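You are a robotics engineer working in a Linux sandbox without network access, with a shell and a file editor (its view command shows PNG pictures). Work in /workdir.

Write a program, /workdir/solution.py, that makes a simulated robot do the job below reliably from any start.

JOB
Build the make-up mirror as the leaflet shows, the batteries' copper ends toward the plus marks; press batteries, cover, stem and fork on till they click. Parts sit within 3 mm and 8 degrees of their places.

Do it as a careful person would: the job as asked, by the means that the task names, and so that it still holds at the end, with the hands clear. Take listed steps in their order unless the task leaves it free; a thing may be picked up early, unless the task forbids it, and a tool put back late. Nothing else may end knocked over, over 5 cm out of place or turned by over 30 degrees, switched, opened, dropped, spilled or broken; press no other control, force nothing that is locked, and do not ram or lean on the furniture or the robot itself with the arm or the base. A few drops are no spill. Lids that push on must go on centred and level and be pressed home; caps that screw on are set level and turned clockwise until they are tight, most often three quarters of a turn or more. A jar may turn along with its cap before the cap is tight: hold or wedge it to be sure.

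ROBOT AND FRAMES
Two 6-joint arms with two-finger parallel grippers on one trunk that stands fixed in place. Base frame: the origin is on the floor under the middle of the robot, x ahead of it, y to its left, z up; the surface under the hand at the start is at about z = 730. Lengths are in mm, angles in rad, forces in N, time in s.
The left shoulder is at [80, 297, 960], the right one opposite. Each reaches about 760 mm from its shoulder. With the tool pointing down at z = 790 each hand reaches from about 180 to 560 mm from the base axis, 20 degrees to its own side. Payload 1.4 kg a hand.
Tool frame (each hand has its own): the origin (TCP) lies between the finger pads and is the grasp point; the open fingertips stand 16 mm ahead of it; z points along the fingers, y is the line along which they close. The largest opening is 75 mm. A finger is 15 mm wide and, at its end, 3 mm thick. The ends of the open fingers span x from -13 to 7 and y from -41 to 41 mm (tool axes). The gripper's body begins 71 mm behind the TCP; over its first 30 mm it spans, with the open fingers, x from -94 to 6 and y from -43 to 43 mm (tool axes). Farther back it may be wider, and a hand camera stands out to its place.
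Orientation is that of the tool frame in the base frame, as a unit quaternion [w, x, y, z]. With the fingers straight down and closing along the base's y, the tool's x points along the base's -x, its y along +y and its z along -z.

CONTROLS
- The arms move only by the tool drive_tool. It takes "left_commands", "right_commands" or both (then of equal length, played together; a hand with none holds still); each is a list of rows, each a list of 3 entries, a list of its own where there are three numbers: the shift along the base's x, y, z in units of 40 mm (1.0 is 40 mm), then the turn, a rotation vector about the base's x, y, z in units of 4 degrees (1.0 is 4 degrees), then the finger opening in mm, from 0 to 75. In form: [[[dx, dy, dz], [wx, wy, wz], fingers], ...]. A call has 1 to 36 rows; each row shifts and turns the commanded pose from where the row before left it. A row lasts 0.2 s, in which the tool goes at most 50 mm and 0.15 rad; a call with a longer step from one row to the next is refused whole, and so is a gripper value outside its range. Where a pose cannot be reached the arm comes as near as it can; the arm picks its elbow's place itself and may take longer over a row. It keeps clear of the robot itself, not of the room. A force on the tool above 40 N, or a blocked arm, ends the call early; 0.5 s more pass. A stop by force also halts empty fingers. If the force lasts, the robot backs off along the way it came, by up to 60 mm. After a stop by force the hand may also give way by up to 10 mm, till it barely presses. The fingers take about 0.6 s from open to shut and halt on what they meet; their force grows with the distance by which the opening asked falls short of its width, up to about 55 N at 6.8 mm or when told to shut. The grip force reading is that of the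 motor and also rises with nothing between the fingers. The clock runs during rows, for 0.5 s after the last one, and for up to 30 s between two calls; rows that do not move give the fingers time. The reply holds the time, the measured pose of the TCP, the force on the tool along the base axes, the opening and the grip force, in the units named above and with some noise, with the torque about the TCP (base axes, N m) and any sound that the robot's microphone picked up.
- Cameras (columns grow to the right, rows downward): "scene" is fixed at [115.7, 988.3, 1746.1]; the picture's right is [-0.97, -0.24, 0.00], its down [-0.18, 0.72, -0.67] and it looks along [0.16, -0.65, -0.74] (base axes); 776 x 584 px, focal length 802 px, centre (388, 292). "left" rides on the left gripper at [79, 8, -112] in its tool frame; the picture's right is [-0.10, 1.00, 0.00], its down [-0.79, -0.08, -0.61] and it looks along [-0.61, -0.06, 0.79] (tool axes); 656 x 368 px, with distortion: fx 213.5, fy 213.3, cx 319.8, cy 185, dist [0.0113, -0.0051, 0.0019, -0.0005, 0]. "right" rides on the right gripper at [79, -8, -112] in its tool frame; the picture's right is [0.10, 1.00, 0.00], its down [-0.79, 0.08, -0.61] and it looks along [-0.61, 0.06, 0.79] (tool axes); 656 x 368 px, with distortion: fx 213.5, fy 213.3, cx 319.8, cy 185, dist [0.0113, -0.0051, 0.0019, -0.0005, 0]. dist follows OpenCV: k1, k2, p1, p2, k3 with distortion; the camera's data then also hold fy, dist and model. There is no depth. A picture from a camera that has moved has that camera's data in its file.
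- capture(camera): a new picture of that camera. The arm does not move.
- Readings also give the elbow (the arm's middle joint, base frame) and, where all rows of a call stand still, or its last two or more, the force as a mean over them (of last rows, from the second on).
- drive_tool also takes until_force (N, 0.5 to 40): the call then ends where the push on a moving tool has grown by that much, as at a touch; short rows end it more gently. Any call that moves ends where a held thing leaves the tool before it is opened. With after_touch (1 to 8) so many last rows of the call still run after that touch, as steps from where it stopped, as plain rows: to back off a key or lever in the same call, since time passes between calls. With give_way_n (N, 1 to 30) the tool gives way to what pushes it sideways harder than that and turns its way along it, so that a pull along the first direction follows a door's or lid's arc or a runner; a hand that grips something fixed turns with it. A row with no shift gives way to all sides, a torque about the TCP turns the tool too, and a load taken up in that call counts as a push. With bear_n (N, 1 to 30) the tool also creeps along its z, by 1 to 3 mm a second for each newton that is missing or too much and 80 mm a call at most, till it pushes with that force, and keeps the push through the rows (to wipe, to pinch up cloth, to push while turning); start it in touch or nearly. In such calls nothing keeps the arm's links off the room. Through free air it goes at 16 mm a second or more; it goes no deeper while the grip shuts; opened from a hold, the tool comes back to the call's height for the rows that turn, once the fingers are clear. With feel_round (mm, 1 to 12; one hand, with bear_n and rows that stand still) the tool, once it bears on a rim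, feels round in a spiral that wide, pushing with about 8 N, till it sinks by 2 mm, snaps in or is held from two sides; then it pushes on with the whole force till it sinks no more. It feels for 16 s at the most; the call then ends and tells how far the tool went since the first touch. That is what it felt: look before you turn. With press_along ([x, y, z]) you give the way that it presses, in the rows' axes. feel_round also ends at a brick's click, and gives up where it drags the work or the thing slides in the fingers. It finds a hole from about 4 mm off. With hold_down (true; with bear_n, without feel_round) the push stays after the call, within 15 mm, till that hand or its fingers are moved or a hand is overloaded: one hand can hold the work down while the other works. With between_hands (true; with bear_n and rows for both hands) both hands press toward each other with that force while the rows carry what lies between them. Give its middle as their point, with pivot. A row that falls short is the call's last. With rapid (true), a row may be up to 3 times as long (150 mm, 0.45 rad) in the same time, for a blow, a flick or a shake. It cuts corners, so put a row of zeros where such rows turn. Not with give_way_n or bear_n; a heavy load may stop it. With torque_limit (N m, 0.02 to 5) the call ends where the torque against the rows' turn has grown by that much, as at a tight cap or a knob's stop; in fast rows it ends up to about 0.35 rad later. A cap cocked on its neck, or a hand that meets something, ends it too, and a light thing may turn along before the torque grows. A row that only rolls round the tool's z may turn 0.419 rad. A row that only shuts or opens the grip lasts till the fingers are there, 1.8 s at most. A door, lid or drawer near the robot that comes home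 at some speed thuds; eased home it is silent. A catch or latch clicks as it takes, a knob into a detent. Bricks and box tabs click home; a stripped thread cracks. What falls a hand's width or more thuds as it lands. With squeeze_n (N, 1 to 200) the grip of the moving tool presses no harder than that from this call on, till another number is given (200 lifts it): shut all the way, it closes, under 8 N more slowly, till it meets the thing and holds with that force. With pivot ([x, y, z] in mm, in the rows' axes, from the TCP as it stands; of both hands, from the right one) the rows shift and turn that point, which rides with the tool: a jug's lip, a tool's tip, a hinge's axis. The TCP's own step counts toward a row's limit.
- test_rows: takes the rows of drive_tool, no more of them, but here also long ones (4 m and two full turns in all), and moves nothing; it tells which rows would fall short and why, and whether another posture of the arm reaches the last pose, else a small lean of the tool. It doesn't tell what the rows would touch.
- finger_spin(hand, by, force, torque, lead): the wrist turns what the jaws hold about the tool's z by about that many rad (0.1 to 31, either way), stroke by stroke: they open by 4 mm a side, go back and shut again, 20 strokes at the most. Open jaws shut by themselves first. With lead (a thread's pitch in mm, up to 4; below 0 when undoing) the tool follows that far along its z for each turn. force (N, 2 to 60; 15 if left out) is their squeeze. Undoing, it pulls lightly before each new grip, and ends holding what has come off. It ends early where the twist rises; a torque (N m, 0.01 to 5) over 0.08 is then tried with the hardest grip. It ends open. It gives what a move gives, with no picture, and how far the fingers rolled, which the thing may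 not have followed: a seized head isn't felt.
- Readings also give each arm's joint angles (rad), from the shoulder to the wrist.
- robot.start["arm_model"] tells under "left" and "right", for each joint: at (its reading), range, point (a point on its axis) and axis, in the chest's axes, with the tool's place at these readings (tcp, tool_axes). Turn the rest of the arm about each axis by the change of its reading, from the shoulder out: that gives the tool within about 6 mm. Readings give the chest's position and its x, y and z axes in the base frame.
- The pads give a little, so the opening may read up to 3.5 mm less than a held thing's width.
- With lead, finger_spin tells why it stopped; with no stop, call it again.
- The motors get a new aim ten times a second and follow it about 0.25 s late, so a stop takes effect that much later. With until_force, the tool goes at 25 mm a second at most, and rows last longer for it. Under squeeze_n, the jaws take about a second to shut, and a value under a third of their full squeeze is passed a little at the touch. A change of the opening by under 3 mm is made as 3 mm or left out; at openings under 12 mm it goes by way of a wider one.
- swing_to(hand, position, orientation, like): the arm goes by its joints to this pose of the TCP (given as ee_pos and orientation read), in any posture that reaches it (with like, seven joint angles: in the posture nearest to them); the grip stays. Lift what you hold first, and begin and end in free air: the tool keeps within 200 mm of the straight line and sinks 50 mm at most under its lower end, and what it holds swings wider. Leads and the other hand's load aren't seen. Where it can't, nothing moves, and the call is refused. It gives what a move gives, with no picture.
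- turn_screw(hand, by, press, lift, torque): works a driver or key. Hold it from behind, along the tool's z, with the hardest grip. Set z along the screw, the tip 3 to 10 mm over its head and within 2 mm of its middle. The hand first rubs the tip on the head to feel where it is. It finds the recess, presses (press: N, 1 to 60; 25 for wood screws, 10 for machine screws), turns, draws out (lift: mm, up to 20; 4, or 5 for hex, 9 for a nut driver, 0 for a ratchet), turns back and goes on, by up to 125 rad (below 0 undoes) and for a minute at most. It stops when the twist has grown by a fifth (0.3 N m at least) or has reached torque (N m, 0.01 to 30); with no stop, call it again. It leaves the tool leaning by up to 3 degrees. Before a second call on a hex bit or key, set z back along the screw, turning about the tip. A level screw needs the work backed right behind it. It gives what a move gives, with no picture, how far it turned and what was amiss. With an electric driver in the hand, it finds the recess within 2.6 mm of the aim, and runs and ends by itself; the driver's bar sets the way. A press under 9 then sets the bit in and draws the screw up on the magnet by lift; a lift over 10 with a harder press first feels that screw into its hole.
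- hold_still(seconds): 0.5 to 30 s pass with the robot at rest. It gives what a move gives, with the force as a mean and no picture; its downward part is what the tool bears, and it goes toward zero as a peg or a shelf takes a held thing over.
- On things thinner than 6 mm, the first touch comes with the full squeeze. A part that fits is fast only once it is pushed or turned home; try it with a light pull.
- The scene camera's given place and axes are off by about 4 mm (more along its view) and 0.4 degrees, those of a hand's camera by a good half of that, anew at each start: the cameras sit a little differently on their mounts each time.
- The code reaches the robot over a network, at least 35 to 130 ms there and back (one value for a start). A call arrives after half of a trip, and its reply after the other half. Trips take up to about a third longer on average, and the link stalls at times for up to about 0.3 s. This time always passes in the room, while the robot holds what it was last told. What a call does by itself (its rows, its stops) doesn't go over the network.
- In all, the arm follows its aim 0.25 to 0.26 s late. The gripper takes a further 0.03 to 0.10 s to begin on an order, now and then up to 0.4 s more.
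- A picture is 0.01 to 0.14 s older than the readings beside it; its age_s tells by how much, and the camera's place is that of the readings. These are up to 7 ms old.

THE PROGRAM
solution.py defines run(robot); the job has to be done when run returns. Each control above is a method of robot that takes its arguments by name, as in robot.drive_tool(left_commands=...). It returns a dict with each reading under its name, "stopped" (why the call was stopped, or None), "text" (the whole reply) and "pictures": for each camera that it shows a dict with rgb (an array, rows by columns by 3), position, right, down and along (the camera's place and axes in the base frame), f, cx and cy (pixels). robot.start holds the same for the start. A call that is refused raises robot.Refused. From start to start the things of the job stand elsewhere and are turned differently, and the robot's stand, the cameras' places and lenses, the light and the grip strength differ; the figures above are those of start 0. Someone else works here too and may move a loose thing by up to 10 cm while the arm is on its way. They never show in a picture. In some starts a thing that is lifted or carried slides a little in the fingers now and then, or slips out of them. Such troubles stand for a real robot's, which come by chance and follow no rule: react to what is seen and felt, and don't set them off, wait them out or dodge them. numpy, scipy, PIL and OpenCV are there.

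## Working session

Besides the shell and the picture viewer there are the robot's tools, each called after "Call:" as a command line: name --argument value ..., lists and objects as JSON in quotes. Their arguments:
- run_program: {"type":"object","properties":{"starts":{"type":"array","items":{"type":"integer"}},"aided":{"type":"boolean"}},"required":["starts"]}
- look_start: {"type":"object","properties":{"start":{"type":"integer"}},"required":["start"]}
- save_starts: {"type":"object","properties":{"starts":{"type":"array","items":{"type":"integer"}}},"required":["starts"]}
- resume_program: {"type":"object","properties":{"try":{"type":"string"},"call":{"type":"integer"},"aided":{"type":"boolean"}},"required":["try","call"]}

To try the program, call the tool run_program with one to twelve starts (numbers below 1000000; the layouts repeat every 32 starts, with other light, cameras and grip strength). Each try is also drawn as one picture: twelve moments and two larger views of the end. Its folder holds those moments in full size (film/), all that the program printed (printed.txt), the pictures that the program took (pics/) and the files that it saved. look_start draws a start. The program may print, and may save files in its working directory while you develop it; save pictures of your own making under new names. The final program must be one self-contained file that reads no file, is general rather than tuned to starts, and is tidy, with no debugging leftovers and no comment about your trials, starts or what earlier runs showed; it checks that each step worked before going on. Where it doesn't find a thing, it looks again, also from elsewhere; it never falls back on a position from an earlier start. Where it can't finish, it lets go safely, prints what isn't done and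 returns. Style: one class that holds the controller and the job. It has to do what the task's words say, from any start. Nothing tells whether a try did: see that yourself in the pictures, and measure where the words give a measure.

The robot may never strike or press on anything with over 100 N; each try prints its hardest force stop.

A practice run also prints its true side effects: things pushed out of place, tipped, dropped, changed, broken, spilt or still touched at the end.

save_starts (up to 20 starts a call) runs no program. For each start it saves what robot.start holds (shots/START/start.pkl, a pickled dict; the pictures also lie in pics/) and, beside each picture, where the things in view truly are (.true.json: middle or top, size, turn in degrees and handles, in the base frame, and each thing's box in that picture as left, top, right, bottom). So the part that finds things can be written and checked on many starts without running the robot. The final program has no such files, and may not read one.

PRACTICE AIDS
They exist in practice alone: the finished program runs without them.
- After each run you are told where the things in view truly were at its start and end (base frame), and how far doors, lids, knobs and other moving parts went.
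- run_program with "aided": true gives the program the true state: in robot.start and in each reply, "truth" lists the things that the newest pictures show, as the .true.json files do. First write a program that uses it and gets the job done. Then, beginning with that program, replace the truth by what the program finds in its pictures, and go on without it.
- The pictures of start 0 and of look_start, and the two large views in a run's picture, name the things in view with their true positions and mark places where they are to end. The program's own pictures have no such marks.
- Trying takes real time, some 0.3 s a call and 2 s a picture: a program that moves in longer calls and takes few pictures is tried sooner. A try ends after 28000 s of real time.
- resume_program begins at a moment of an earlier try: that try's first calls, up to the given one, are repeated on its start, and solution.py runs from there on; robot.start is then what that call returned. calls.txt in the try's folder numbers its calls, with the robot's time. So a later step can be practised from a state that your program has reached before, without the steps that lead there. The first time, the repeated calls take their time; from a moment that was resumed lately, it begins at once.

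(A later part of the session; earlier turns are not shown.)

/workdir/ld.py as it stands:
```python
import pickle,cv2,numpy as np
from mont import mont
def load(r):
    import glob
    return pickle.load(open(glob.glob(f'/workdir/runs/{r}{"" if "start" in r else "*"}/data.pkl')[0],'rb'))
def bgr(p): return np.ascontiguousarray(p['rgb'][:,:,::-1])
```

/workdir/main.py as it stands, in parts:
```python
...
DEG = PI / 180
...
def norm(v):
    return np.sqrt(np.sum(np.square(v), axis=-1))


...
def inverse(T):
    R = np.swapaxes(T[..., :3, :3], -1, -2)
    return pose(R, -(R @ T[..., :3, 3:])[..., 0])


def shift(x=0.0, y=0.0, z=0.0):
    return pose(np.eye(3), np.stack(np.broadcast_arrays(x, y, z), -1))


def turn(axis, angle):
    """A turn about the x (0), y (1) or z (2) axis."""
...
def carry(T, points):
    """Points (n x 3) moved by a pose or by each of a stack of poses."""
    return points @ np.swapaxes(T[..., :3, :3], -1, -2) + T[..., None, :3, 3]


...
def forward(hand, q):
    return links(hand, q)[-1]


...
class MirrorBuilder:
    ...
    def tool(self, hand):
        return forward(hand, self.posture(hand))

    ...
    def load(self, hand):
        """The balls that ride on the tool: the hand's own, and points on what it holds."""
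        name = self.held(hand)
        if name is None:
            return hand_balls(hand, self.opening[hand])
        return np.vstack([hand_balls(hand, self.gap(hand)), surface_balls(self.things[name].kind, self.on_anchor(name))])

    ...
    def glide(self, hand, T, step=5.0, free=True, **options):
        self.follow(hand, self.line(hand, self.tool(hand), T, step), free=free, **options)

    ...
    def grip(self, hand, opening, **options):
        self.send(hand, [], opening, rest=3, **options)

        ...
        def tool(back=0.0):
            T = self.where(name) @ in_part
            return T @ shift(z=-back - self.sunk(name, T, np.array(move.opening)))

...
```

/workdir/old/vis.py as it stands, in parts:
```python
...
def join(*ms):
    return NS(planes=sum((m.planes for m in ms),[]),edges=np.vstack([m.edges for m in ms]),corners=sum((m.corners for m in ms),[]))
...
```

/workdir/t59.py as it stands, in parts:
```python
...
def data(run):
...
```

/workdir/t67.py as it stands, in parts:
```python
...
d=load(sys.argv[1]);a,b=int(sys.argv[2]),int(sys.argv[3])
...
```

```bash
cd /workdir && export OMP_NUM_THREADS=1 OPENBLAS_NUM_THREADS=1; grep  "mirror slipped" runs/*/log.txt; grep -A12 "dish DONE" runs/050_start212/log.txt | head -20; cat t67.py; python t67.py 050_start212 156 172 'mirror stem'
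```

```text
runs/034_start108/log.txt:  258 TROUBLE the mirror slipped out of the fingers
runs/034_start84/log.txt:  315 TROUBLE the mirror slipped out of the fingers
runs/035_start96/log.txt:  300 TROUBLE the mirror slipped out of the fingers
  156 dish DONE [-0.3  1.2  0.5  0.1 -0.   0.1] t=313
  156 plan stem r w18 tilt 36 10 cost 9.8 spot
  168 TROUBLE the stem was missed by the fingers
  175 spot stem True [683.5 -51.9 754.9]
  175 plan stem r w18 tilt 35 25 cost 11.1 spot
  186 plan stem r w18 tilt False 7 cost 5.3 spot
  195 plan stem r w18 tilt 22 70 cost 3.7 seat
  218 peck True t3(0.1 0.4 22.1) (-1.1 1.7 14.0) j(0.0 1.5 13.1) j(0.7 0.3 7.4) (0.0 1.0 1.9)
  224 press True 5 23N[-2.2 -0.2 -5.4]
  227 stem DONE  t=457
  227 plan fork l w10 tilt 22 70 cost 5.2 seat
  235 upset fork [ 0.   3.1 -4.7  0.4 -0.1 -0.5] 0.54
  248 peck True t1(0.4 -0.4 22.4) (2.1 1.7 14.8) j(1.8 0.8 13.7) j(-0.9 -2.8 2.7) (0.7 -0.4 1.9)
--
  335 dish DONE [-0.3  1.2  0.5  0.1 -0.1  0.1] t=674
from dv import *
import sys
d=load(sys.argv[1]);a,b=int(sys.argv[2]),int(sys.argv[3])
mv={m[0]:m for m in d['moves']}
vs={v['call']:v for v in d['views']}
for n,name,k,x in d['calls']:
    if a<=n<=b:
        if name=='capture':
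            v=vs[n];print(n,'look',v['hand'],{k:np.round(s[:2],2).tolist() for k,s in v['scores'].items()},[(t['name'],t['centre']) for t in (v['truth'] or []) if sys.argv[4] in t['name']][:1],[v['after'][k][1][:3,3] for k in v['after'] if k in sys.argv[4]]);continue
        h='left' if 'left_commands' in k else 'right'
        print(n,h[0],len(k.get(h+'_commands',[])),np.array(x[h+'_ee_pos']),'F',x[h+'_contact_force'],'gap',x[h+'_finger_gap'],*(( 'q',mv[n][3]/DEG,'err',mv[n][6]) if n in mv else ()))
156 look right {'board': [0.54, 80.65], 'base': [0.61, 262.1], 'dish': [0.66, 128.0]} [('mirror stem', [688.0, -48.0, 754.0])] [array([ 654.97, -226.67,  799.  ]), array([707.22, -91.26, 755.88])]
157 r 20 [659.4 -80.8 814.9] F [-5.1, -1.5, 0.0] gap 31.9 q [21.98 60.24 60.7  23.83  8.99 92.7 ] err [0.28 1.82 0.1 ]
158 look right {'board': [0.74, 47.96], 'base': [0.71, 253.68], 'stem': [0.46, 158.6]} [('mirror stem', [688.0, -48.0, 754.0])] [array([ 654.95, -226.69,  799.  ]), array([706.76, -91.68, 755.48])]
159 r 10 [668.3 -67.5 785.9] F [-3.8, -1.7, 0.7] gap 31.9 q [22.43 76.11 33.12 41.72  9.07 91.89] err [-6.79 -1.8  -0.54]
160 look right {'board': [0.73, 41.0], 'base': [0.65, 229.41], 'stem': [0.45, 154.32]} [('mirror stem', [688.0, -48.0, 754.0])] [array([ 654.93, -226.64,  799.  ]), array([707.03, -91.37, 755.13])]
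161 r 4 [667.3 -67.7 780.7] F [0.6, 0.2, 0.1] gap 31.9 q [22.23 77.58 30.95 43.1   9.52 92.43] err [-6.27 -2.55 -5.2 ]
162 r 2 [673.1 -65.7 781. ] F [1.1, 0.2, -0.4] gap 31.9 q [22.26 77.61 31.8  40.72  9.46 92.48] err [ -3.27  -1.12 -11.59]
163 r 2 [672.7 -65.8 780.7] F [1.5, 1.2, -0.9] gap 31.9 q [22.25 77.59 31.79 40.71  9.48 91.76] err [-4.95 -2.11 -8.77]
164 r 2 [673.9 -64.9 782.5] F [-1.5, -1.0, 0.2] gap 31.9 q [22.33 77.6  31.57 40.55  9.46 91.79] err [-4.06 -0.81 -7.34]
165 r 2 [678.4 -63.1 783.2] F [0.7, -0.5, 0.6] gap 31.9 q [22.28 77.61 31.97 38.73  9.45 91.65] err [ 0.06 -0.6  -1.84]
166 r 6 [673.7 -62.3 768.1] F [-3.0, -1.2, 1.4] gap 31.9 q [22.55 78.6  32.62 38.13  8.62 91.87] err [ 0.86 -2.81  4.3 ]
167 r 3 [675.6 -61.5 774.3] F [-2.5, -1.7, 3.4] gap 0.0
168 r 3 [671.6 -63.1 768.2] F [-0.6, -1.1, 1.8] gap 31.9
169 r 8 [657.2 -81.4 800. ] F [5.3, 2.1, -0.1] gap 31.9 q [22.01 66.86 48.17 36.    8.84 92.84] err [-1.17  1.3  -6.44]
170 r 6 [ 624.7 -104.1  868. ] F [3.3, 0.6, 0.0] gap 0.0 q [23.95 54.61 55.77 41.85 -2.04 81.55] err [-0.99 -0.48 -8.28]
171 look right {'board': [0.68, 95.25], 'base': [0.78, 188.13]} [('mirror stem', [683.0, -49.0, 754.0])] [array([ 654.94, -226.66,  799.  ]), array([707.04, -91.39, 755.13])]
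172 r 35 [673.6  26.6 923.3] F [-3.1, -3.2, 0.3] gap 0.0 q [  33.09   60.14   48.67   20.15  -34.69 -104.53] err [ 0.62  0.24 -5.27]
```

```bash
cd /workdir && export OMP_NUM_THREADS=1 OPENBLAS_NUM_THREADS=1; cat > t87.py <<'EOF'
"""how far short of the planned depth the fingers shut"""
from dv import *
import glob,sys
o=[]
for r in sorted(glob.glob('runs/04*')+glob.glob('runs/05*')):
    try: d=pickle.load(open(r+'/data.pkl','rb'))
    except Exception: continue
    C={c[0]:c for c in d['calls']};mv={m[0]:m for m in d['moves']}
    for n,(_,name,k,x) in C.items():
        if 'squeeze_n' in k and n-1 in mv:
            m=mv[n-1];h=m[1];e=(inverse(forward(h,m[3]))@forward(h,m[2][-1]))[:3,3];o.append(e)
            if e[2]>3 or abs(e[1])>4 or x[h+'_finger_gap']<1: print(r[5:],n,k['squeeze_n'],e.round(1),x[h+'_finger_gap'])
o=np.array(o);print(len(o),o.mean(0),o.std(0))
EOF
python t87.py
```

```text
041_start116 256 40 [  6.5  23.8 -55.7] 24.6
041_start116 339 14 [ 0.3  5.6 -0.4] 0.0
041_start116 357 14 [-1.   1.2  0.5] 0.0
041_start116 374 14 [-2.   1.9 -0.3] 0.0
041_start116 395 14 [ 5.9  6.3 -7.8] 0.0
041_start116 414 14 [ 0.4  1.  -0.4] 0.0
041_start116 431 14 [-1.6  1.3 -0.4] 0.6
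041_start116 449 14 [-1.5  1.   2.6] 0.0
041_start116 463 14 [-1.2 -0.8  2.1] 0.3
041_start116 478 14 [-1.2 -0.2 -0.5] 0.0
041_start116 495 14 [ 0.6 -0.3 -1. ] 0.3
041_start120 48 45 [-0.   4.5  0.9] 12.8
042_start121 47 45 [4.1 4.6 4.2] 12.7
042_start122 327 40 [-2.8 -4.8  2.8] 17.1
042_start148 169 200 [1.1 4.5 0.5] 16.7
042_start148 345 14 [-0.9 -0.6  0.1] 0.0
042_start148 358 14 [ 0.5  0.4 -0.1] 0.0
042_start148 374 14 [-1.6 -0.1 -0.5] 0.0
042_start148 388 14 [0.5 0.8 0.1] 0.0
042_start148 402 14 [-0.4 -0.1  0.5] 0.0
042_start148 415 14 [ 0.2  0.5 -0.4] 0.0
042_start148 429 14 [0.1 0.  0.5] 0.0
042_start148 443 14 [0.9 0.7 0. ] 0.0
042_start148 458 14 [ 1.2  0.1 -0.7] 0.0
046_start180 175 200 [0.4 4.5 3.5] 15.9
046_start180 192 200 [-0.5 -3.9  4. ] 17.0
050_start212 167 200 [-2.4  1.9  4.2] 0.0
050_start216 250 40 [-1.1  2.1  3. ] 14.4
217 [-0.17  0.44 -0.13] [1.56 2.24 4.01]
```

```bash
cd /workdir && ./ed <<'EOF'
@@ g_hand
<<<<
        self.glide(hand, tool(), free=False)
        self.grip(hand, 0, squeeze_n=squeeze)
====
        self.glide(hand, tool(), free=False)
        short = (inverse(self.tool(hand)) @ tool())[2, 3]
        if short > 2.5:
            self.glide(hand, tool(-min(short / 2, 3)), free=False)
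        self.grip(hand, 0, squeeze_n=squeeze)
>>>>
EOF
```

```text
(no output)
```

Call:
run_program --starts '[129,130,131,132]' --aided true

```text
start 129: the program ran to its end; ended at 565 s after 274 calls; force stops 0; side effects: none; picture: runs/051_start129/film.png
truly, at the start (base frame, mm): earring dish middle [423.0, -381.0, 746.0], turned -29.0 degrees; round mirror middle [540.0, -238.0, 799.0], turned -84.0 degrees; battery middle [436.0, 231.0, 747.0], turned 6.0 degrees; battery middle [436.0, 136.0, 747.0], turned 44.0 degrees; battery cover middle [274.0, 255.0, 752.0], turned 9.0 degrees; mirror stem middle [376.0, -216.0, 754.0], turned 0.0 degrees; mirror fork middle [506.0, 305.0, 749.0], turned 82.0 degrees; mirror base middle [450.0, -22.0, 758.0], turned -84.0 degrees; blue work board middle [430.0, -24.0, 766.0], turned -84.0 degrees
truly, at the end (base frame, mm): round mirror middle [450.0, -21.0, 934.0], turned -83.0 degrees; battery cover middle [443.0, 42.0, 774.0], turned -84.0 degrees; mirror stem middle [450.0, -21.0, 812.0], turned 97.0 degrees; mirror fork middle [450.0, -21.0, 896.0], turned 97.0 degrees
+Pfirs +Pseco +Pcove [131 dish slipped out of the fingers]+dish +Pstem -+Pfork +mirr dish  real 1144 cpu 42

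start 130: the program ran to its end; ended at 565 s after 255 calls; force stops 0; side effects: none; picture: runs/051_start130/film.png
truly, at the start (base frame, mm): earring dish middle [262.0, -217.0, 752.0], turned 79.0 degrees; round mirror middle [445.0, -153.0, 799.0], turned -89.0 degrees; battery middle [209.0, 253.0, 747.0], turned 17.0 degrees; battery middle [468.0, 133.0, 747.0], turned 41.0 degrees; battery cover middle [260.0, 339.0, 752.0], turned -176.0 degrees; mirror stem middle [385.0, -149.0, 754.0], turned 70.0 degrees; mirror fork middle [487.0, 315.0, 749.0], turned -15.0 degrees; mirror base middle [375.0, 70.0, 758.0], turned -89.0 degrees; blue work board middle [355.0, 70.0, 766.0], turned -89.0 degrees
truly, at the end (base frame, mm): earring dish middle [376.0, 6.0, 774.0], turned -17.0 degrees; round mirror middle [375.0, 70.0, 934.0], turned -89.0 degrees; mirror stem middle [375.0, 70.0, 812.0], turned 92.0 degrees; mirror fork middle [375.0, 70.0, 896.0], turned 91.0 degrees
[45 first battery is not where it was]+Pfirs +Pseco +Pcove +dish +Pstem +Pfork +mirr dish  real 1155 cpu 40

start 131: the program ran to its end; ended at 560 s after 267 calls; force stops 0; side effects: none; picture: runs/051_start131/film.png
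truly, at the start (base frame, mm): earring dish middle [281.0, -259.0, 752.0], turned -34.0 degrees; round mirror middle [502.0, -166.0, 799.0], turned -84.0 degrees; battery middle [502.0, 151.0, 747.0], turned 95.0 degrees; battery middle [302.0, 363.0, 747.0], turned -108.0 degrees; battery cover middle [260.0, 94.0, 752.0], turned -179.0 degrees; mirror stem middle [247.0, -143.0, 749.0], turned -137.0 degrees; mirror fork middle [479.0, 261.0, 751.0], turned 139.0 degrees; mirror base middle [412.0, 51.0, 758.0], turned -84.0 degrees; blue work board middle [392.0, 48.0, 766.0], turned -84.0 degrees
truly, at the end (base frame, mm): earring dish middle [419.0, -11.0, 774.0], turned 70.0 degrees; round mirror middle [413.0, 51.0, 934.0], turned -84.0 degrees; battery cover middle [405.0, 115.0, 774.0], turned 97.0 degrees; mirror stem middle [412.0, 51.0, 812.0], turned -174.0 degrees; mirror fork middle [412.0, 51.0, 896.0], turned 96.0 degrees
+Pfirs +Pseco +Pcove +dish ~+Pstem +Pfork +mirr dish  real 1153 cpu 44

start 132: the program ran to its end; ended at 612 s after 285 calls; force stops 0; side effects: none; picture: runs/051_start132/film.png
truly, at the start (base frame, mm): earring dish middle [427.0, -185.0, 752.0], turned -70.0 degrees; round mirror middle [560.0, -115.0, 799.0], turned -87.0 degrees; battery middle [323.0, 345.0, 747.0], turned -179.0 degrees; battery middle [336.0, 183.0, 747.0], turned -20.0 degrees; battery cover middle [466.0, 365.0, 752.0], turned -179.0 degrees; mirror stem middle [514.0, -111.0, 754.0], turned -19.0 degrees; mirror fork middle [591.0, 392.0, 751.0], turned -58.0 degrees; mirror base middle [485.0, 107.0, 758.0], turned -87.0 degrees; blue work board middle [465.0, 106.0, 766.0], turned -87.0 degrees
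truly, at the end (base frame, mm): earring dish middle [488.0, 43.0, 774.0], turned 5.0 degrees; round mirror middle [485.0, 106.0, 934.0], turned -87.0 degrees; battery cover middle [482.0, 170.0, 774.0], turned 92.0 degrees; mirror stem middle [485.0, 106.0, 812.0], turned -87.0 degrees; mirror fork middle [485.0, 106.0, 896.0], turned 93.0 degrees
+Pfirs +Pseco +Pcove +dish ~+Pstem ~+Pfork +mirr dish  real 1214 cpu 49
```

```bash
cd /workdir && export OMP_NUM_THREADS=1 OPENBLAS_NUM_THREADS=1; tail -12 runs/035_start96/log.txt; python t67.py 035_start96 294 304 'round mirror' | cut -c1-220; cat chk.py; cat > t88.py <<'EOF'
"""random slips: which lift, when, how high"""
from dv import *
import glob,sys,re
for r in sorted(glob.glob('runs/0[3-9]*')):
    try: L=open(r+'/log.txt').read()
    except Exception: continue
    for n,what in re.findall(r'(\d+) TROUBLE the (.*) slipped',L):
        n=int(n)
        try: d=pickle.load(open(r+'/data.pkl','rb'))
        except Exception: continue
        C={c[0]:c for c in d['calls']};g=[c for c in d['calls'] if 'squeeze_n' in c[2] and c[0]<=n]
        if not g: continue
        h='left' if 'left_commands' in g[-1][2] else 'right';x=[c for c in d['calls'] if c[0]<=n and c[1]!='capture'][-1][3]
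        print(r[5:],what,'grip no',len(g),'calls after',n-g[-1][0],'t %.0f'%x['time_s'],'moved',(np.array(x[h+'_ee_pos'])-g[-1][3][h+'_ee_pos']).round())
EOF
python t88.py
```

```text
  298 TROUBLE the left arm was held up
   300 TEXT ['stopped in row 7 (left hand): the held thing left the tool; the commanded pose is now the measured one']
  300 TROUBLE the mirror slipped out of the fingers
  307 spot mirror True [ 503.7 -110.4  803.1]
  307 plan mirror r w14 tilt 37 35 cost 1.8 seat
  329 TROUBLE the mirror cannot be moved by either hand
  335 spot mirror True [ 506.9 -103.5  814.4]
  335 plan mirror l w14 tilt 41 48 cost 2.7 seat
  362 peck True t4(-2.9 3.1 27.3) (-1.1 0.5 11.9) (-1.7 1.2 0.5)
  371 upset mirror [-0.1 -0.8 -0.8 -0.7  0.5 -0.9] 0.55
  371 mirror DONE [-0.8  0.4  0.3  0.3 -0.4 -0.1] t=742
  375 dish DONE [-0.1 -0.4  0.7  0.1 -0.1  0.1] t=755
294 l 6 [499.2 -59.3 840.7] F [4.4, -2.4, 0.0] gap 36.1 q [-35.91  63.08  42.23  52.22 -22.55 -40.44] err [ 0.04  0.83 -0.93]
295 l 6 [503.9 -75.3 832.8] F [1.7, -0.7, -0.3] gap 36.1 q [-36.96  66.24  38.08  51.19 -22.06 -39.27] err [ 3.94 -0.96 11.75]
296 l 3 [500.7 -76.5 832.5] F [-3.0, 2.1, 0.6] gap 15.2
297 l 6 [497.8 -79.4 848.2] F [-3.2, 1.4, -1.6] gap 14.5
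298 r 0 [ 252.5 -482.4 1046.2] F [0.9, -1.7, 1.1] gap 0.0
299 l 2 [495.8 -76.8 842.4] F [2.5, -1.3, 1.3] gap 13.8 q [-37.53  70.69  26.66  60.99 -21.9  -38.61] err [ 0.73  1.37 -3.03]
300 l 29 [518.9 -25.4 928.1] F [2.7, -1.0, 0.0] gap 0.0
301 l 28 [ 249.   481.5 1044.4] F [1.4, 0.6, 1.3] gap 0.0 q [ 44.28 -12.02 100.39  68.61  -0.53  -0.93] err [-3.99  3.36  1.9 ]
302 r 20 [457.7 -70.7 882.1] F [-0.5, -0.4, 0.7] gap 0.0 q [ 21.31  25.54 101.62  28.55   6.57 -75.12] err [ 3.26 -7.52 -2.43]
303 look right {'board': [0.71, 85.0], 'base': [0.88, 66.82]} [('round mirror', [503.0, -102.0, 806.0])] [array([519.97, -59.92, 786.93])]
304 r 17 [ 532.8 -204.4  844.5] F [-1.7, 0.3, 0.5] gap 0.0 q [ -7.98  51.99  84.75  40.16  53.09 -99.92] err [ 5.54 -2.57 -1.65]
"""true places of the parts relative to the base, last seen; counts"""
from dv import *
import sys
for r in sorted(glob.glob('runs/%s*'%sys.argv[1])):
    try: d=load(r[5:])
    except Exception: print(r,'no data');continue
    base=None;bat=None
    for v in d['views']:
        T=v['truth'] or [];b=[t for t in T if t['name']=='mirror base']
        if b: base=b[0]
        c=[t for t in T if t['name']=='battery' and base and norm(np.array(t['centre'])-base['centre'])<75]
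        if len(c)==2: bat=(base,c,v['call'])
    B=shift(*bat[0]['centre'])@turn(2,bat[0]['yaw']*DEG) if bat and 'yaw' in bat[0] else None
    if B is None: print(bat and bat[0]);continue
    print(r[5:],[(np.rint(carry(inverse(B),np.array([t['centre']]))[0]).tolist(),(t['yaw']-bat[0]['yaw']+180)%360-180) for t in bat[1]],bat[2])
034_start108 mirror grip no 9 calls after 3 t 545 moved [-54. 115. 308.]
034_start84 mirror grip no 11 calls after 3 t 624 moved [-41.  -6.  10.]
035_start140 stem grip no 5 calls after 1 t 318 moved [ 5.  2. 33.]
035_start96 stem grip no 7 calls after 3 t 388 moved [ 30.  15. 115.]
035_start96 mirror grip no 10 calls after 4 t 595 moved [18. 51. 96.]
036_start98 fork grip no 6 calls after 4 t 366 moved [-100.   29.  231.]
037_start101 fork grip no 8 calls after 1 t 390 moved [ 1. -1. 32.]
038_start107 second battery grip no 2 calls after 1 t 126 moved [ 1.  0. 31.]
038_start107 stem grip no 8 calls after 1 t 374 moved [ 4. -4. 36.]
038_start110 stem grip no 6 calls after 3 t 353 moved [-238. -211.   37.]
038_start110 fork grip no 9 calls after 1 t 479 moved [ 0. -2. 30.]
041_start117 first battery grip no 1 calls after 5 t 118 moved [-184. -162.   15.]
042_start121 first battery grip no 1 calls after 3 t 111 moved [-1. -2. 30.]
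042_start122 stem grip no 8 calls after 3 t 433 moved [ 2. -5. 34.]
051_start129 dish grip no 4 calls after 6 t 259 moved [ 0.  1. 92.]
```

Call:
run_program --starts '[133,134,135,136]' --aided true

```text
start 133: the program ran to its end; ended at 630 s after 305 calls; force stops 0; side effects: none; picture: runs/052_start133/film.png
truly, at the start (base frame, mm): earring dish middle [390.0, -326.0, 752.0], turned 154.0 degrees; round mirror middle [564.0, -251.0, 799.0], turned -87.0 degrees; battery middle [511.0, 131.0, 747.0], turned -168.0 degrees; battery middle [587.0, 32.0, 747.0], turned -66.0 degrees; battery cover middle [347.0, 9.0, 752.0], turned 113.0 degrees; mirror stem middle [352.0, -177.0, 754.0], turned 7.0 degrees; mirror fork middle [543.0, 244.0, 750.0], turned 99.0 degrees; blue work board middle [469.0, -30.0, 766.0], turned -87.0 degrees; mirror base middle [489.0, -29.0, 758.0], turned -87.0 degrees
truly, at the end (base frame, mm): earring dish middle [493.0, -92.0, 774.0], turned -112.0 degrees; round mirror middle [490.0, -30.0, 934.0], turned -88.0 degrees; battery cover middle [487.0, 34.0, 774.0], turned 92.0 degrees; mirror stem middle [490.0, -29.0, 812.0], turned -178.0 degrees; mirror fork middle [490.0, -29.0, 896.0], turned 92.0 degrees
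~+Pfirs +Pseco -+Pcove +dish [174 stem slipped out of the fingers]+Pstem ~+Pfork +mirr dish  real 1123 cpu 53

start 134: the program ran to its end; ended at 607 s after 311 calls; force stops 0; side effects: none; picture: runs/052_start134/film.png
truly, at the start (base frame, mm): earring dish middle [408.0, -414.0, 747.0], turned 115.0 degrees; round mirror middle [565.0, -306.0, 799.0], turned -96.0 degrees; battery middle [665.0, -24.0, 744.0], turned -180.0 degrees; battery middle [548.0, 116.0, 747.0], turned -52.0 degrees; battery cover middle [372.0, 151.0, 751.0], turned 32.0 degrees; mirror stem middle [372.0, -104.0, 754.0], turned 35.0 degrees; mirror fork middle [538.0, 182.0, 751.0], turned 55.0 degrees; blue work board middle [503.0, -73.0, 766.0], turned -96.0 degrees; mirror base middle [523.0, -75.0, 758.0], turned -96.0 degrees
truly, at the end (base frame, mm): earring dish middle [517.0, -139.0, 774.0], turned -151.0 degrees; round mirror middle [523.0, -76.0, 934.0], turned -96.0 degrees; battery cover middle [530.0, -12.0, 774.0], turned 84.0 degrees; mirror stem middle [523.0, -75.0, 812.0], turned -96.0 degrees; mirror fork middle [523.0, -75.0, 896.0], turned 84.0 degrees
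~-+Pfirs ~+Pseco [149 cover slipped out of the fingers]+Pcove +dish +Pstem +Pfork +mirr dish  real 1076 cpu 52

start 135: the program ran to its end; ended at 584 s after 304 calls; force stops 0; side effects: none; picture: runs/052_start135/film.png
truly, at the start (base frame, mm): earring dish middle [471.0, -295.0, 752.0], turned 22.0 degrees; round mirror middle [567.0, -257.0, 799.0], turned -84.0 degrees; battery middle [529.0, 173.0, 747.0], turned 61.0 degrees; battery middle [561.0, 27.0, 747.0], turned 67.0 degrees; battery cover middle [265.0, 192.0, 749.0], turned -4.0 degrees; mirror stem middle [431.0, -235.0, 754.0], turned -5.0 degrees; mirror fork middle [323.0, 68.0, 749.0], turned -5.0 degrees; mirror base middle [477.0, -40.0, 758.0], turned -84.0 degrees; blue work board middle [457.0, -42.0, 766.0], turned -84.0 degrees
truly, at the end (base frame, mm): earring dish middle [457.0, -116.0, 774.0], turned 34.0 degrees; round mirror middle [455.0, -52.0, 934.0], turned -88.0 degrees; battery cover middle [452.0, 12.0, 774.0], turned -88.0 degrees; mirror stem middle [455.0, -52.0, 812.0], turned -88.0 degrees; mirror fork middle [455.0, -52.0, 896.0], turned 92.0 degrees
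+Pfirs +Pseco +Pcove +dish ---+Pstem +Pfork D+mirr dish  real 1086 cpu 44

start 136: the program ran to its end; ended at 636 s after 297 calls; force stops 0; side effects: none; picture: runs/052_start136/film.png
truly, at the start (base frame, mm): earring dish middle [295.0, -201.0, 749.0], turned -69.0 degrees; round mirror middle [533.0, -116.0, 799.0], turned -84.0 degrees; battery middle [555.0, 184.0, 747.0], turned -17.0 degrees; battery middle [262.0, 145.0, 737.0], turned -88.0 degrees; battery cover middle [321.0, 200.0, 752.0], turned -84.0 degrees; mirror stem middle [689.0, -31.0, 744.0], turned 34.0 degrees; mirror fork middle [387.0, 284.0, 751.0], turned -65.0 degrees; mirror base middle [446.0, 101.0, 758.0], turned -84.0 degrees; blue work board middle [426.0, 99.0, 766.0], turned -84.0 degrees
truly, at the end (base frame, mm): earring dish middle [453.0, 37.0, 774.0], turned 17.0 degrees; battery cover middle [440.0, 165.0, 774.0], turned -85.0 degrees; mirror stem middle [446.0, 101.0, 812.0], turned 96.0 degrees; mirror fork middle [446.0, 101.0, 896.0], turned 96.0 degrees
+Pfirs +Pseco +Pcove +dish ~+Pstem ~+Pfork +mirr dish  real 1091 cpu 49
```

Call:
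run_program --starts '[137,138,139,141]' --aided true

```text
start 137: the program ran to its end; ended at 572 s after 272 calls; force stops 0; side effects: none; picture: runs/053_start137/film.png
truly, at the start (base frame, mm): earring dish middle [346.0, -416.0, 748.0], turned -28.0 degrees; round mirror middle [491.0, -297.0, 799.0], turned -89.0 degrees; battery middle [195.0, 125.0, 737.0], turned 127.0 degrees; battery middle [377.0, 155.0, 747.0], turned 179.0 degrees; battery cover middle [270.0, -14.0, 752.0], turned -73.0 degrees; mirror stem middle [517.0, -126.0, 754.0], turned 137.0 degrees; mirror fork middle [287.0, 244.0, 746.0], turned -24.0 degrees; mirror base middle [421.0, -73.0, 758.0], turned -89.0 degrees; blue work board middle [401.0, -73.0, 766.0], turned -89.0 degrees
truly, at the end (base frame, mm): earring dish middle [422.0, -137.0, 774.0], turned 76.0 degrees; round mirror middle [421.0, -73.0, 934.0], turned -89.0 degrees; battery cover middle [420.0, -10.0, 774.0], turned -89.0 degrees; mirror stem middle [421.0, -74.0, 812.0], turned -178.0 degrees; mirror fork middle [421.0, -74.0, 896.0], turned 91.0 degrees
+Pfirs ~+Pseco +Pcove +dish +Pstem [194 fork slipped out of the fingers]+Pfork +mirr dish  real 1106 cpu 51

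start 138: the program ran to its end; ended at 543 s after 272 calls; force stops 0; side effects: none; picture: runs/053_start138/film.png
truly, at the start (base frame, mm): earring dish middle [365.0, -375.0, 747.0], turned 81.0 degrees; round mirror middle [509.0, -264.0, 799.0], turned -95.0 degrees; battery middle [393.0, 231.0, 747.0], turned 166.0 degrees; battery middle [628.0, 133.0, 737.0], turned 93.0 degrees; battery cover middle [295.0, 51.0, 750.0], turned 166.0 degrees; mirror stem middle [400.0, -272.0, 754.0], turned -38.0 degrees; mirror fork middle [508.0, 121.0, 751.0], turned -35.0 degrees; mirror base middle [465.0, -34.0, 758.0], turned -95.0 degrees; blue work board middle [445.0, -32.0, 766.0], turned -95.0 degrees
truly, at the end (base frame, mm): earring dish middle [461.0, -98.0, 774.0], turned -166.0 degrees; round mirror middle [466.0, -34.0, 934.0], turned -95.0 degrees; battery cover middle [471.0, 29.0, 774.0], turned 85.0 degrees; mirror stem middle [466.0, -34.0, 812.0], turned -94.0 degrees; mirror fork middle [466.0, -34.0, 896.0], turned 85.0 degrees
+pPfirs +Pseco [111 cover slipped out of the fingers]+Pcove +dish +Pstem +Pfork +mirr dish  real 1064 cpu 42

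start 139: the program ran to its end; ended at 551 s after 274 calls; force stops 0; side effects: none; picture: runs/053_start139/film.png
truly, at the start (base frame, mm): earring dish middle [232.0, -310.0, 751.0], turned -121.0 degrees; round mirror middle [467.0, -252.0, 799.0], turned -87.0 degrees; battery middle [559.0, 57.0, 737.0], turned 50.0 degrees; battery middle [478.0, 205.0, 747.0], turned -91.0 degrees; battery cover middle [218.0, 78.0, 752.0], turned 80.0 degrees; mirror stem middle [226.0, -228.0, 749.0], turned 150.0 degrees; mirror fork middle [303.0, 283.0, 751.0], turned 14.0 degrees; mirror base middle [390.0, -31.0, 758.0], turned -87.0 degrees; blue work board middle [370.0, -32.0, 766.0], turned -87.0 degrees; make-up mirror leaflet middle [693.0, 18.0, 863.0], turned -76.0 degrees
truly, at the end (base frame, mm): earring dish middle [394.0, -95.0, 774.0], turned 28.0 degrees; round mirror middle [390.0, -32.0, 934.0], turned -88.0 degrees; battery cover middle [386.0, 33.0, 774.0], turned 93.0 degrees; mirror stem middle [390.0, -31.0, 812.0], turned -178.0 degrees; mirror fork middle [390.0, -31.0, 896.0], turned 92.0 degrees
+Pfirs ~[73 second battery slipped out of the fingers]+Pseco +Pcove +dish ~+Pstem +Pfork +mirr dish  real 1096 cpu 47

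start 141: the program ran to its end; ended at 570 s after 285 calls; force stops 0; side effects: none; picture: runs/053_start141/film.png
truly, at the start (base frame, mm): earring dish middle [352.0, -280.0, 746.0], turned 63.0 degrees; round mirror middle [531.0, -144.0, 799.0], turned -88.0 degrees; battery middle [552.0, 188.0, 747.0], turned -106.0 degrees; battery middle [608.0, 319.0, 737.0], turned -55.0 degrees; battery cover middle [575.0, 111.0, 752.0], turned 173.0 degrees; mirror stem middle [469.0, -101.0, 754.0], turned -93.0 degrees; mirror fork middle [381.0, 398.0, 750.0], turned -29.0 degrees; mirror base middle [457.0, 78.0, 758.0], turned -88.0 degrees; blue work board middle [437.0, 77.0, 766.0], turned -88.0 degrees
truly, at the end (base frame, mm): earring dish middle [460.0, 15.0, 774.0], turned 136.0 degrees; round mirror middle [457.0, 78.0, 934.0], turned -89.0 degrees; battery cover middle [454.0, 142.0, 774.0], turned 92.0 degrees; mirror stem middle [457.0, 78.0, 812.0], turned -179.0 degrees; mirror fork middle [457.0, 78.0, 896.0], turned 91.0 degrees
[53 first battery slipped out of the fingers]+Pfirs +pPseco +Pcove +dish +Pstem +Pfork +mirr dish  real 1109 cpu 40
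```

```bash
cd /workdir && export OMP_NUM_THREADS=1 OPENBLAS_NUM_THREADS=1; cat > end.py <<'EOF'
"""last true places of the parts, relative to the base"""
from main import *
import sys,glob,pickle
for r in sorted(f for p in sys.argv[1:] for f in glob.glob('runs/%s*'%p)):
    try: d=pickle.load(open(r+'/data.pkl','rb'))
    except Exception: print(r,'no data');continue
    base=None;o={}
    for v in d['views']:
        T=v['truth'] or [];base=next((t for t in T if t['name']=='mirror base'),None)
        if not base: continue
        B=inverse(shift(*base['centre'])@turn(2,base['yaw']*DEG))
        for t in T:
            p=carry(B,np.array([t['centre']]))[0];n=t['name'].split()[-1]+('+-'[int(p[1]<0)] if t['name']=='battery' else '')
            o[n]=p,(t['yaw']-base['yaw']+180)%360-180,t.get('tilt')
    want={'battery+':(-64,13,15),'battery-':(-64,-13,15),'cover':(-64,0,16),'dish':(64,0,16),'stem':(0,0,54),'fork':(0,0,138),'mirror':(0,0,176)}
    print(r[5:],' '.join('%s %.1f'%(n[:3],norm(o[n][0]-w))+('/%d'%o[n][1] if n[0]=='b' else '')+('/t%s'%o[n][2] if n=='mirror' else '') for n,w in want.items() if n in o))
EOF
python end.py 050 051 052 053; python t88.py | tail -7
```

```text
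051_start129 dish grip no 4 calls after 6 t 259 moved [ 0.  1. 92.]
052_start133 stem grip no 6 calls after 3 t 332 moved [ 0. -1. 29.]
052_start134 cover grip no 5 calls after 6 t 282 moved [ 5.  8. 89.]
053_start137 fork grip no 7 calls after 3 t 394 moved [-1. -0. 28.]
053_start138 cover grip no 3 calls after 5 t 210 moved [ 49. -36. 131.]
053_start139 second battery grip no 2 calls after 5 t 130 moved [ 1.  1. 34.]
053_start141 first battery grip no 1 calls after 5 t 109 moved [19. 40. 94.]Traceback (most recent call last):
  File "/workdir/end.py", line 14, in <module>
    o[n]=p,(t['yaw']-base['yaw']+180)%360-180,t.get('tilt')
            ~^^^^^^^
KeyError: 'yaw'
```

```bash
cd /workdir && export OMP_NUM_THREADS=1 OPENBLAS_NUM_THREADS=1; sed -i "s/(t\['yaw'\]-base/(t.get('yaw',0)-base/" end.py; python end.py 050 051 052 053
```

```text
050_start128 bat 0.6/0 bat 1.1/0 cov 0.5 dis 1.0 ste 0.0 for 0.0 mir 1.4/t0
050_start212 bat 0.4/0 bat 0.5/0 cov 0.4 dis 1.6 ste 0.0 for 0.0 mir 1.4/t0
050_start216 bat 0.6/-1 bat 0.4/0 cov 0.5 dis 1.0 ste 0.0 for 0.0 mir 1.0/t0
050_start218 bat 0.4/0 bat 0.6/0 cov 0.5 dis 1.0 ste 0.0 for 0.0 mir 1.0/t0
051_start129 bat 0.2/0 bat 1.1/0 cov 0.7 dis 1.4 ste 0.0 for 0.0 mir 0.0/t0
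051_start130 bat 0.8/0 bat 0.3/0 cov 0.1 dis 0.1 ste 0.0 for 0.0 mir 0.0/t0
051_start131 bat 0.2/0 bat 0.5/0 cov 0.5 dis 1.7 ste 0.0 for 0.0 mir 1.0/t0
051_start132 bat 0.5/-1 bat 0.8/-1 cov 0.4 dis 1.0 ste 0.0 for 0.0 mir 0.0/t0
052_start133 bat 0.9/0 bat 0.6/1 cov 1.2 dis 1.2 ste 0.0 for 0.0 mir 1.0/t0
052_start134 bat 0.5/0 bat 0.2/0 cov 0.7 dis 0.8 ste 0.0 for 0.0 mir 1.0/t0
052_start135 bat 1.0/0 bat 0.9/0 cov 0.8 dis 0.2 ste 0.0 for 0.0 mir 0.0/t0
052_start136 bat 0.8/-1 bat 0.9/-1 cov 0.8 dis 0.5 ste 0.0 for 0.0 mir 1.0/t0
053_start137 bat 0.8/0 bat 0.3/0 cov 0.1 dis 1.0 ste 0.0 for 0.0 mir 1.0/t0
053_start138 bat 0.8/-1 bat 0.6/-1 cov 1.0 dis 0.6 ste 0.0 for 0.0 mir 0.0/t0
053_start139 bat 0.8/0 bat 0.7/0 cov 0.7 dis 0.7 ste 0.0 for 0.0 mir 1.0/t0
053_start141 bat 1.0/1 bat 0.9/0 cov 0.8 dis 1.2 ste 0.0 for 0.0 mir 0.0/t0
```

Call:
run_program --starts '[142,143,144,145]' --aided true

```text
start 142: the program ran to its end; ended at 617 s after 297 calls; force stops 0; side effects: none; picture: runs/054_start142/film.png
truly, at the start (base frame, mm): earring dish middle [372.0, -245.0, 752.0], turned 75.0 degrees; round mirror middle [461.0, -228.0, 799.0], turned -95.0 degrees; battery middle [429.0, 247.0, 747.0], turned 127.0 degrees; battery middle [249.0, 159.0, 737.0], turned 75.0 degrees; battery cover middle [298.0, 319.0, 752.0], turned 64.0 degrees; mirror stem middle [552.0, -42.0, 749.0], turned 84.0 degrees; mirror fork middle [597.0, 242.0, 747.0], turned 96.0 degrees; mirror base middle [417.0, 2.0, 758.0], turned -95.0 degrees; blue work board middle [397.0, 4.0, 766.0], turned -95.0 degrees
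truly, at the end (base frame, mm): earring dish middle [411.0, -62.0, 774.0], turned 100.0 degrees; round mirror middle [417.0, 2.0, 934.0], turned -95.0 degrees; battery cover middle [423.0, 66.0, 774.0], turned -96.0 degrees; mirror stem middle [417.0, 2.0, 812.0], turned 86.0 degrees; mirror fork middle [417.0, 2.0, 896.0], turned 85.0 degrees
~+Pfirs +Pseco +Pcove +dish ~+Pstem ~+Pfork +mirr dish  real 1244 cpu 53

start 143: the program ran to its end; ended at 544 s after 265 calls; force stops 0; side effects: none; picture: runs/054_start143/film.png
truly, at the start (base frame, mm): earring dish middle [316.0, -205.0, 752.0], turned -123.0 degrees; round mirror middle [530.0, -161.0, 799.0], turned -92.0 degrees; battery middle [449.0, 253.0, 747.0], turned 157.0 degrees; battery middle [321.0, 135.0, 747.0], turned -65.0 degrees; battery cover middle [588.0, 98.0, 752.0], turned 22.0 degrees; mirror stem middle [478.0, -113.0, 754.0], turned -7.0 degrees; mirror fork middle [587.0, 260.0, 750.0], turned 134.0 degrees; mirror base middle [471.0, 66.0, 758.0], turned -92.0 degrees; blue work board middle [451.0, 67.0, 766.0], turned -92.0 degrees
truly, at the end (base frame, mm): earring dish middle [470.0, 2.0, 774.0], turned 151.0 degrees; round mirror middle [472.0, 66.0, 934.0], turned -92.0 degrees; battery cover middle [473.0, 130.0, 774.0], turned -92.0 degrees; mirror stem middle [471.0, 66.0, 812.0], turned 88.0 degrees; mirror fork middle [471.0, 66.0, 896.0], turned 89.0 degrees
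+Pfirs +Pseco +Pcove +dish +Pstem ~+Pfork +mirr dish  real 1117 cpu 41

start 144: the program ran to its end; ended at 563 s after 283 calls; force stops 0; side effects: none; picture: runs/054_start144/film.png
truly, at the start (base frame, mm): earring dish middle [440.0, -376.0, 752.0], turned 67.0 degrees; round mirror middle [557.0, -344.0, 799.0], turned -92.0 degrees; battery middle [363.0, 128.0, 747.0], turned -97.0 degrees; battery middle [366.0, -9.0, 747.0], turned -66.0 degrees; battery cover middle [636.0, -91.0, 751.0], turned -174.0 degrees; mirror stem middle [357.0, -334.0, 754.0], turned 167.0 degrees; mirror fork middle [563.0, 168.0, 751.0], turned 159.0 degrees; mirror base middle [502.0, -116.0, 758.0], turned -92.0 degrees; blue work board middle [482.0, -115.0, 766.0], turned -92.0 degrees
truly, at the end (base frame, mm): earring dish middle [500.0, -181.0, 774.0], turned 70.0 degrees; round mirror middle [502.0, -116.0, 934.0], turned -93.0 degrees; battery cover middle [505.0, -53.0, 774.0], turned -92.0 degrees; mirror stem middle [502.0, -117.0, 812.0], turned -92.0 degrees; mirror fork middle [502.0, -117.0, 896.0], turned 88.0 degrees
+Pfirs ~+Pseco --+Pcove +dish +Pstem +Pfork +mirr dish  real 1181 cpu 44

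start 145: the program ran to its end; ended at 575 s after 277 calls; force stops 0; side effects: none; picture: runs/054_start145/film.png
truly, at the start (base frame, mm): earring dish middle [360.0, -337.0, 752.0], turned -33.0 degrees; round mirror middle [489.0, -293.0, 799.0], turned -88.0 degrees; battery middle [380.0, 90.0, 747.0], turned -98.0 degrees; battery middle [525.0, 199.0, 747.0], turned -89.0 degrees; battery cover middle [599.0, -8.0, 742.0], turned -58.0 degrees; mirror stem middle [548.0, -129.0, 749.0], turned 17.0 degrees; mirror fork middle [513.0, 80.0, 749.0], turned -61.0 degrees
truly, at the end (base frame, mm): earring dish middle [417.0, -135.0, 774.0], turned -39.0 degrees; round mirror middle [415.0, -71.0, 934.0], turned -88.0 degrees; battery cover middle [412.0, -7.0, 774.0], turned -88.0 degrees; mirror stem middle [415.0, -71.0, 812.0], turned -177.0 degrees; mirror fork middle [415.0, -71.0, 896.0], turned 93.0 degrees
+Pfirs +Pseco +Pcove +dish ~+Pstem ~+Pfork +mirr dish  real 1135 cpu 52
```

Call:
run_program --starts '[146,147,149,150]' --aided true

```text
start 146: the program ran to its end; ended at 632 s after 311 calls; force stops 0; side effects: none; picture: runs/055_start146/film.png
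truly, at the start (base frame, mm): earring dish middle [463.0, -310.0, 752.0], turned -105.0 degrees; round mirror middle [594.0, -254.0, 799.0], turned -86.0 degrees; battery middle [385.0, 65.0, 747.0], turned -163.0 degrees; battery middle [614.0, 209.0, 747.0], turned -127.0 degrees; battery cover middle [473.0, 130.0, 752.0], turned -160.0 degrees; mirror stem middle [356.0, -202.0, 750.0], turned -140.0 degrees; mirror fork middle [507.0, 258.0, 751.0], turned 23.0 degrees; mirror base middle [513.0, -34.0, 758.0], turned -86.0 degrees; blue work board middle [493.0, -35.0, 766.0], turned -86.0 degrees
truly, at the end (base frame, mm): earring dish middle [502.0, -105.0, 774.0], turned -73.0 degrees; round mirror middle [499.0, -42.0, 934.0], turned -90.0 degrees; battery cover middle [498.0, 22.0, 774.0], turned 92.0 degrees; mirror stem middle [499.0, -42.0, 812.0], turned 179.0 degrees; mirror fork middle [499.0, -42.0, 896.0], turned 91.0 degrees
+Pfirs +Pseco +Pcove +dish ---+Pstem +Pfork D+mirr dish  real 1284 cpu 48

start 147: the program ran to its end; ended at 516 s after 255 calls; force stops 0; side effects: none; picture: runs/055_start147/film.png
truly, at the start (base frame, mm): earring dish middle [586.0, -283.0, 752.0], turned 13.0 degrees; round mirror middle [533.0, -234.0, 799.0], turned -96.0 degrees; battery middle [286.0, 185.0, 737.0], turned -44.0 degrees; battery middle [443.0, 307.0, 747.0], turned -63.0 degrees; battery cover middle [646.0, 83.0, 748.0], turned 93.0 degrees; mirror stem middle [488.0, -153.0, 754.0], turned -67.0 degrees; mirror fork middle [560.0, 258.0, 751.0], turned -59.0 degrees
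truly, at the end (base frame, mm): earring dish middle [484.0, -67.0, 774.0], turned 55.0 degrees; round mirror middle [490.0, -3.0, 934.0], turned -96.0 degrees; battery cover middle [496.0, 60.0, 774.0], turned 84.0 degrees; mirror stem middle [490.0, -4.0, 812.0], turned -95.0 degrees; mirror fork middle [490.0, -4.0, 896.0], turned 84.0 degrees
+Pfirs +Pseco +Pcove +dish +Pstem ~+Pfork +mirr dish  real 921 cpu 41

start 149: the program ran to its end; ended at 662 s after 317 calls; force stops 0; side effects: none; picture: runs/055_start149/film.png
truly, at the start (base frame, mm): earring dish middle [403.0, -436.0, 752.0], turned -98.0 degrees; round mirror middle [544.0, -365.0, 799.0], turned -95.0 degrees; battery middle [547.0, 15.0, 747.0], turned -94.0 degrees; battery middle [631.0, 41.0, 747.0], turned -10.0 degrees; battery cover middle [349.0, -42.0, 752.0], turned -170.0 degrees; mirror stem middle [440.0, -265.0, 754.0], turned -74.0 degrees; mirror fork middle [326.0, 101.0, 745.0], turned 44.0 degrees; mirror base middle [498.0, -135.0, 758.0], turned -95.0 degrees; blue work board middle [478.0, -133.0, 766.0], turned -95.0 degrees
truly, at the end (base frame, mm): earring dish middle [493.0, -199.0, 774.0], turned 133.0 degrees; round mirror middle [498.0, -134.0, 934.0], turned -96.0 degrees; battery cover middle [504.0, -71.0, 774.0], turned -95.0 degrees; mirror stem middle [498.0, -135.0, 812.0], turned 84.0 degrees; mirror fork middle [498.0, -135.0, 896.0], turned 84.0 degrees
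~+Pfirs +Pseco +Pcove +dish ~-+Pstem [229 fork slipped out of the fingers]+Pfork +mirr dish  real 1267 cpu 52

start 150: the program ran to its end; ended at 611 s after 282 calls; force stops 0; side effects: none; picture: runs/055_start150/film.png
truly, at the start (base frame, mm): earring dish middle [263.0, -206.0, 752.0], turned 175.0 degrees; round mirror middle [477.0, -158.0, 799.0], turned -91.0 degrees; battery middle [330.0, 357.0, 747.0], turned 150.0 degrees; battery middle [309.0, 206.0, 747.0], turned 34.0 degrees; battery cover middle [241.0, 81.0, 751.0], turned 43.0 degrees; mirror stem middle [276.0, 3.0, 754.0], turned 58.0 degrees; mirror fork middle [518.0, 256.0, 751.0], turned -125.0 degrees; mirror base middle [414.0, 68.0, 758.0], turned -91.0 degrees; blue work board middle [394.0, 68.0, 766.0], turned -91.0 degrees
truly, at the end (base frame, mm): earring dish middle [413.0, 4.0, 774.0], turned 90.0 degrees; battery cover middle [415.0, 131.0, 774.0], turned -91.0 degrees; mirror stem middle [414.0, 67.0, 812.0], turned 90.0 degrees; mirror fork middle [414.0, 67.0, 896.0], turned 90.0 degrees
+Pfirs +Pseco +Pcove +dish ~+Pstem ~+Pfork +mirr dish  real 1135 cpu 51
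```

```bash
cd /workdir && export OMP_NUM_THREADS=1 OPENBLAS_NUM_THREADS=1; python end.py 054 055
```

```text
054_start142 bat 0.6/-1 bat 1.1/-1 cov 0.5 dis 0.5 ste 0.0 for 0.0 mir 0.0/t0
054_start143 bat 0.9/0 bat 0.9/0 cov 0.9 dis 0.1 ste 0.0 for 0.0 mir 1.0/t0
054_start144 bat 0.9/0 bat 1.0/-1 cov 0.8 dis 0.2 ste 0.0 for 0.0 mir 1.0/t0
054_start145 bat 1.0/0 bat 0.9/0 cov 0.8 dis 0.2 ste 0.0 for 0.0 mir 0.0/t0
055_start146 bat 0.8/0 bat 0.3/1 cov 0.1 dis 2.1 ste 0.0 for 0.0 mir 0.0/t0
055_start147 bat 0.9/0 bat 0.8/0 cov 0.8 dis 0.9 ste 0.0 for 0.0 mir 1.0/t0
055_start149 bat 0.6/0 bat 0.4/1 cov 0.5 dis 0.6 ste 0.0 for 0.0 mir 1.0/t0
055_start150 bat 0.3/0 bat 0.2/0 cov 0.1 dis 1.0 ste 0.0 for 0.0 mir 1.0/t0
```

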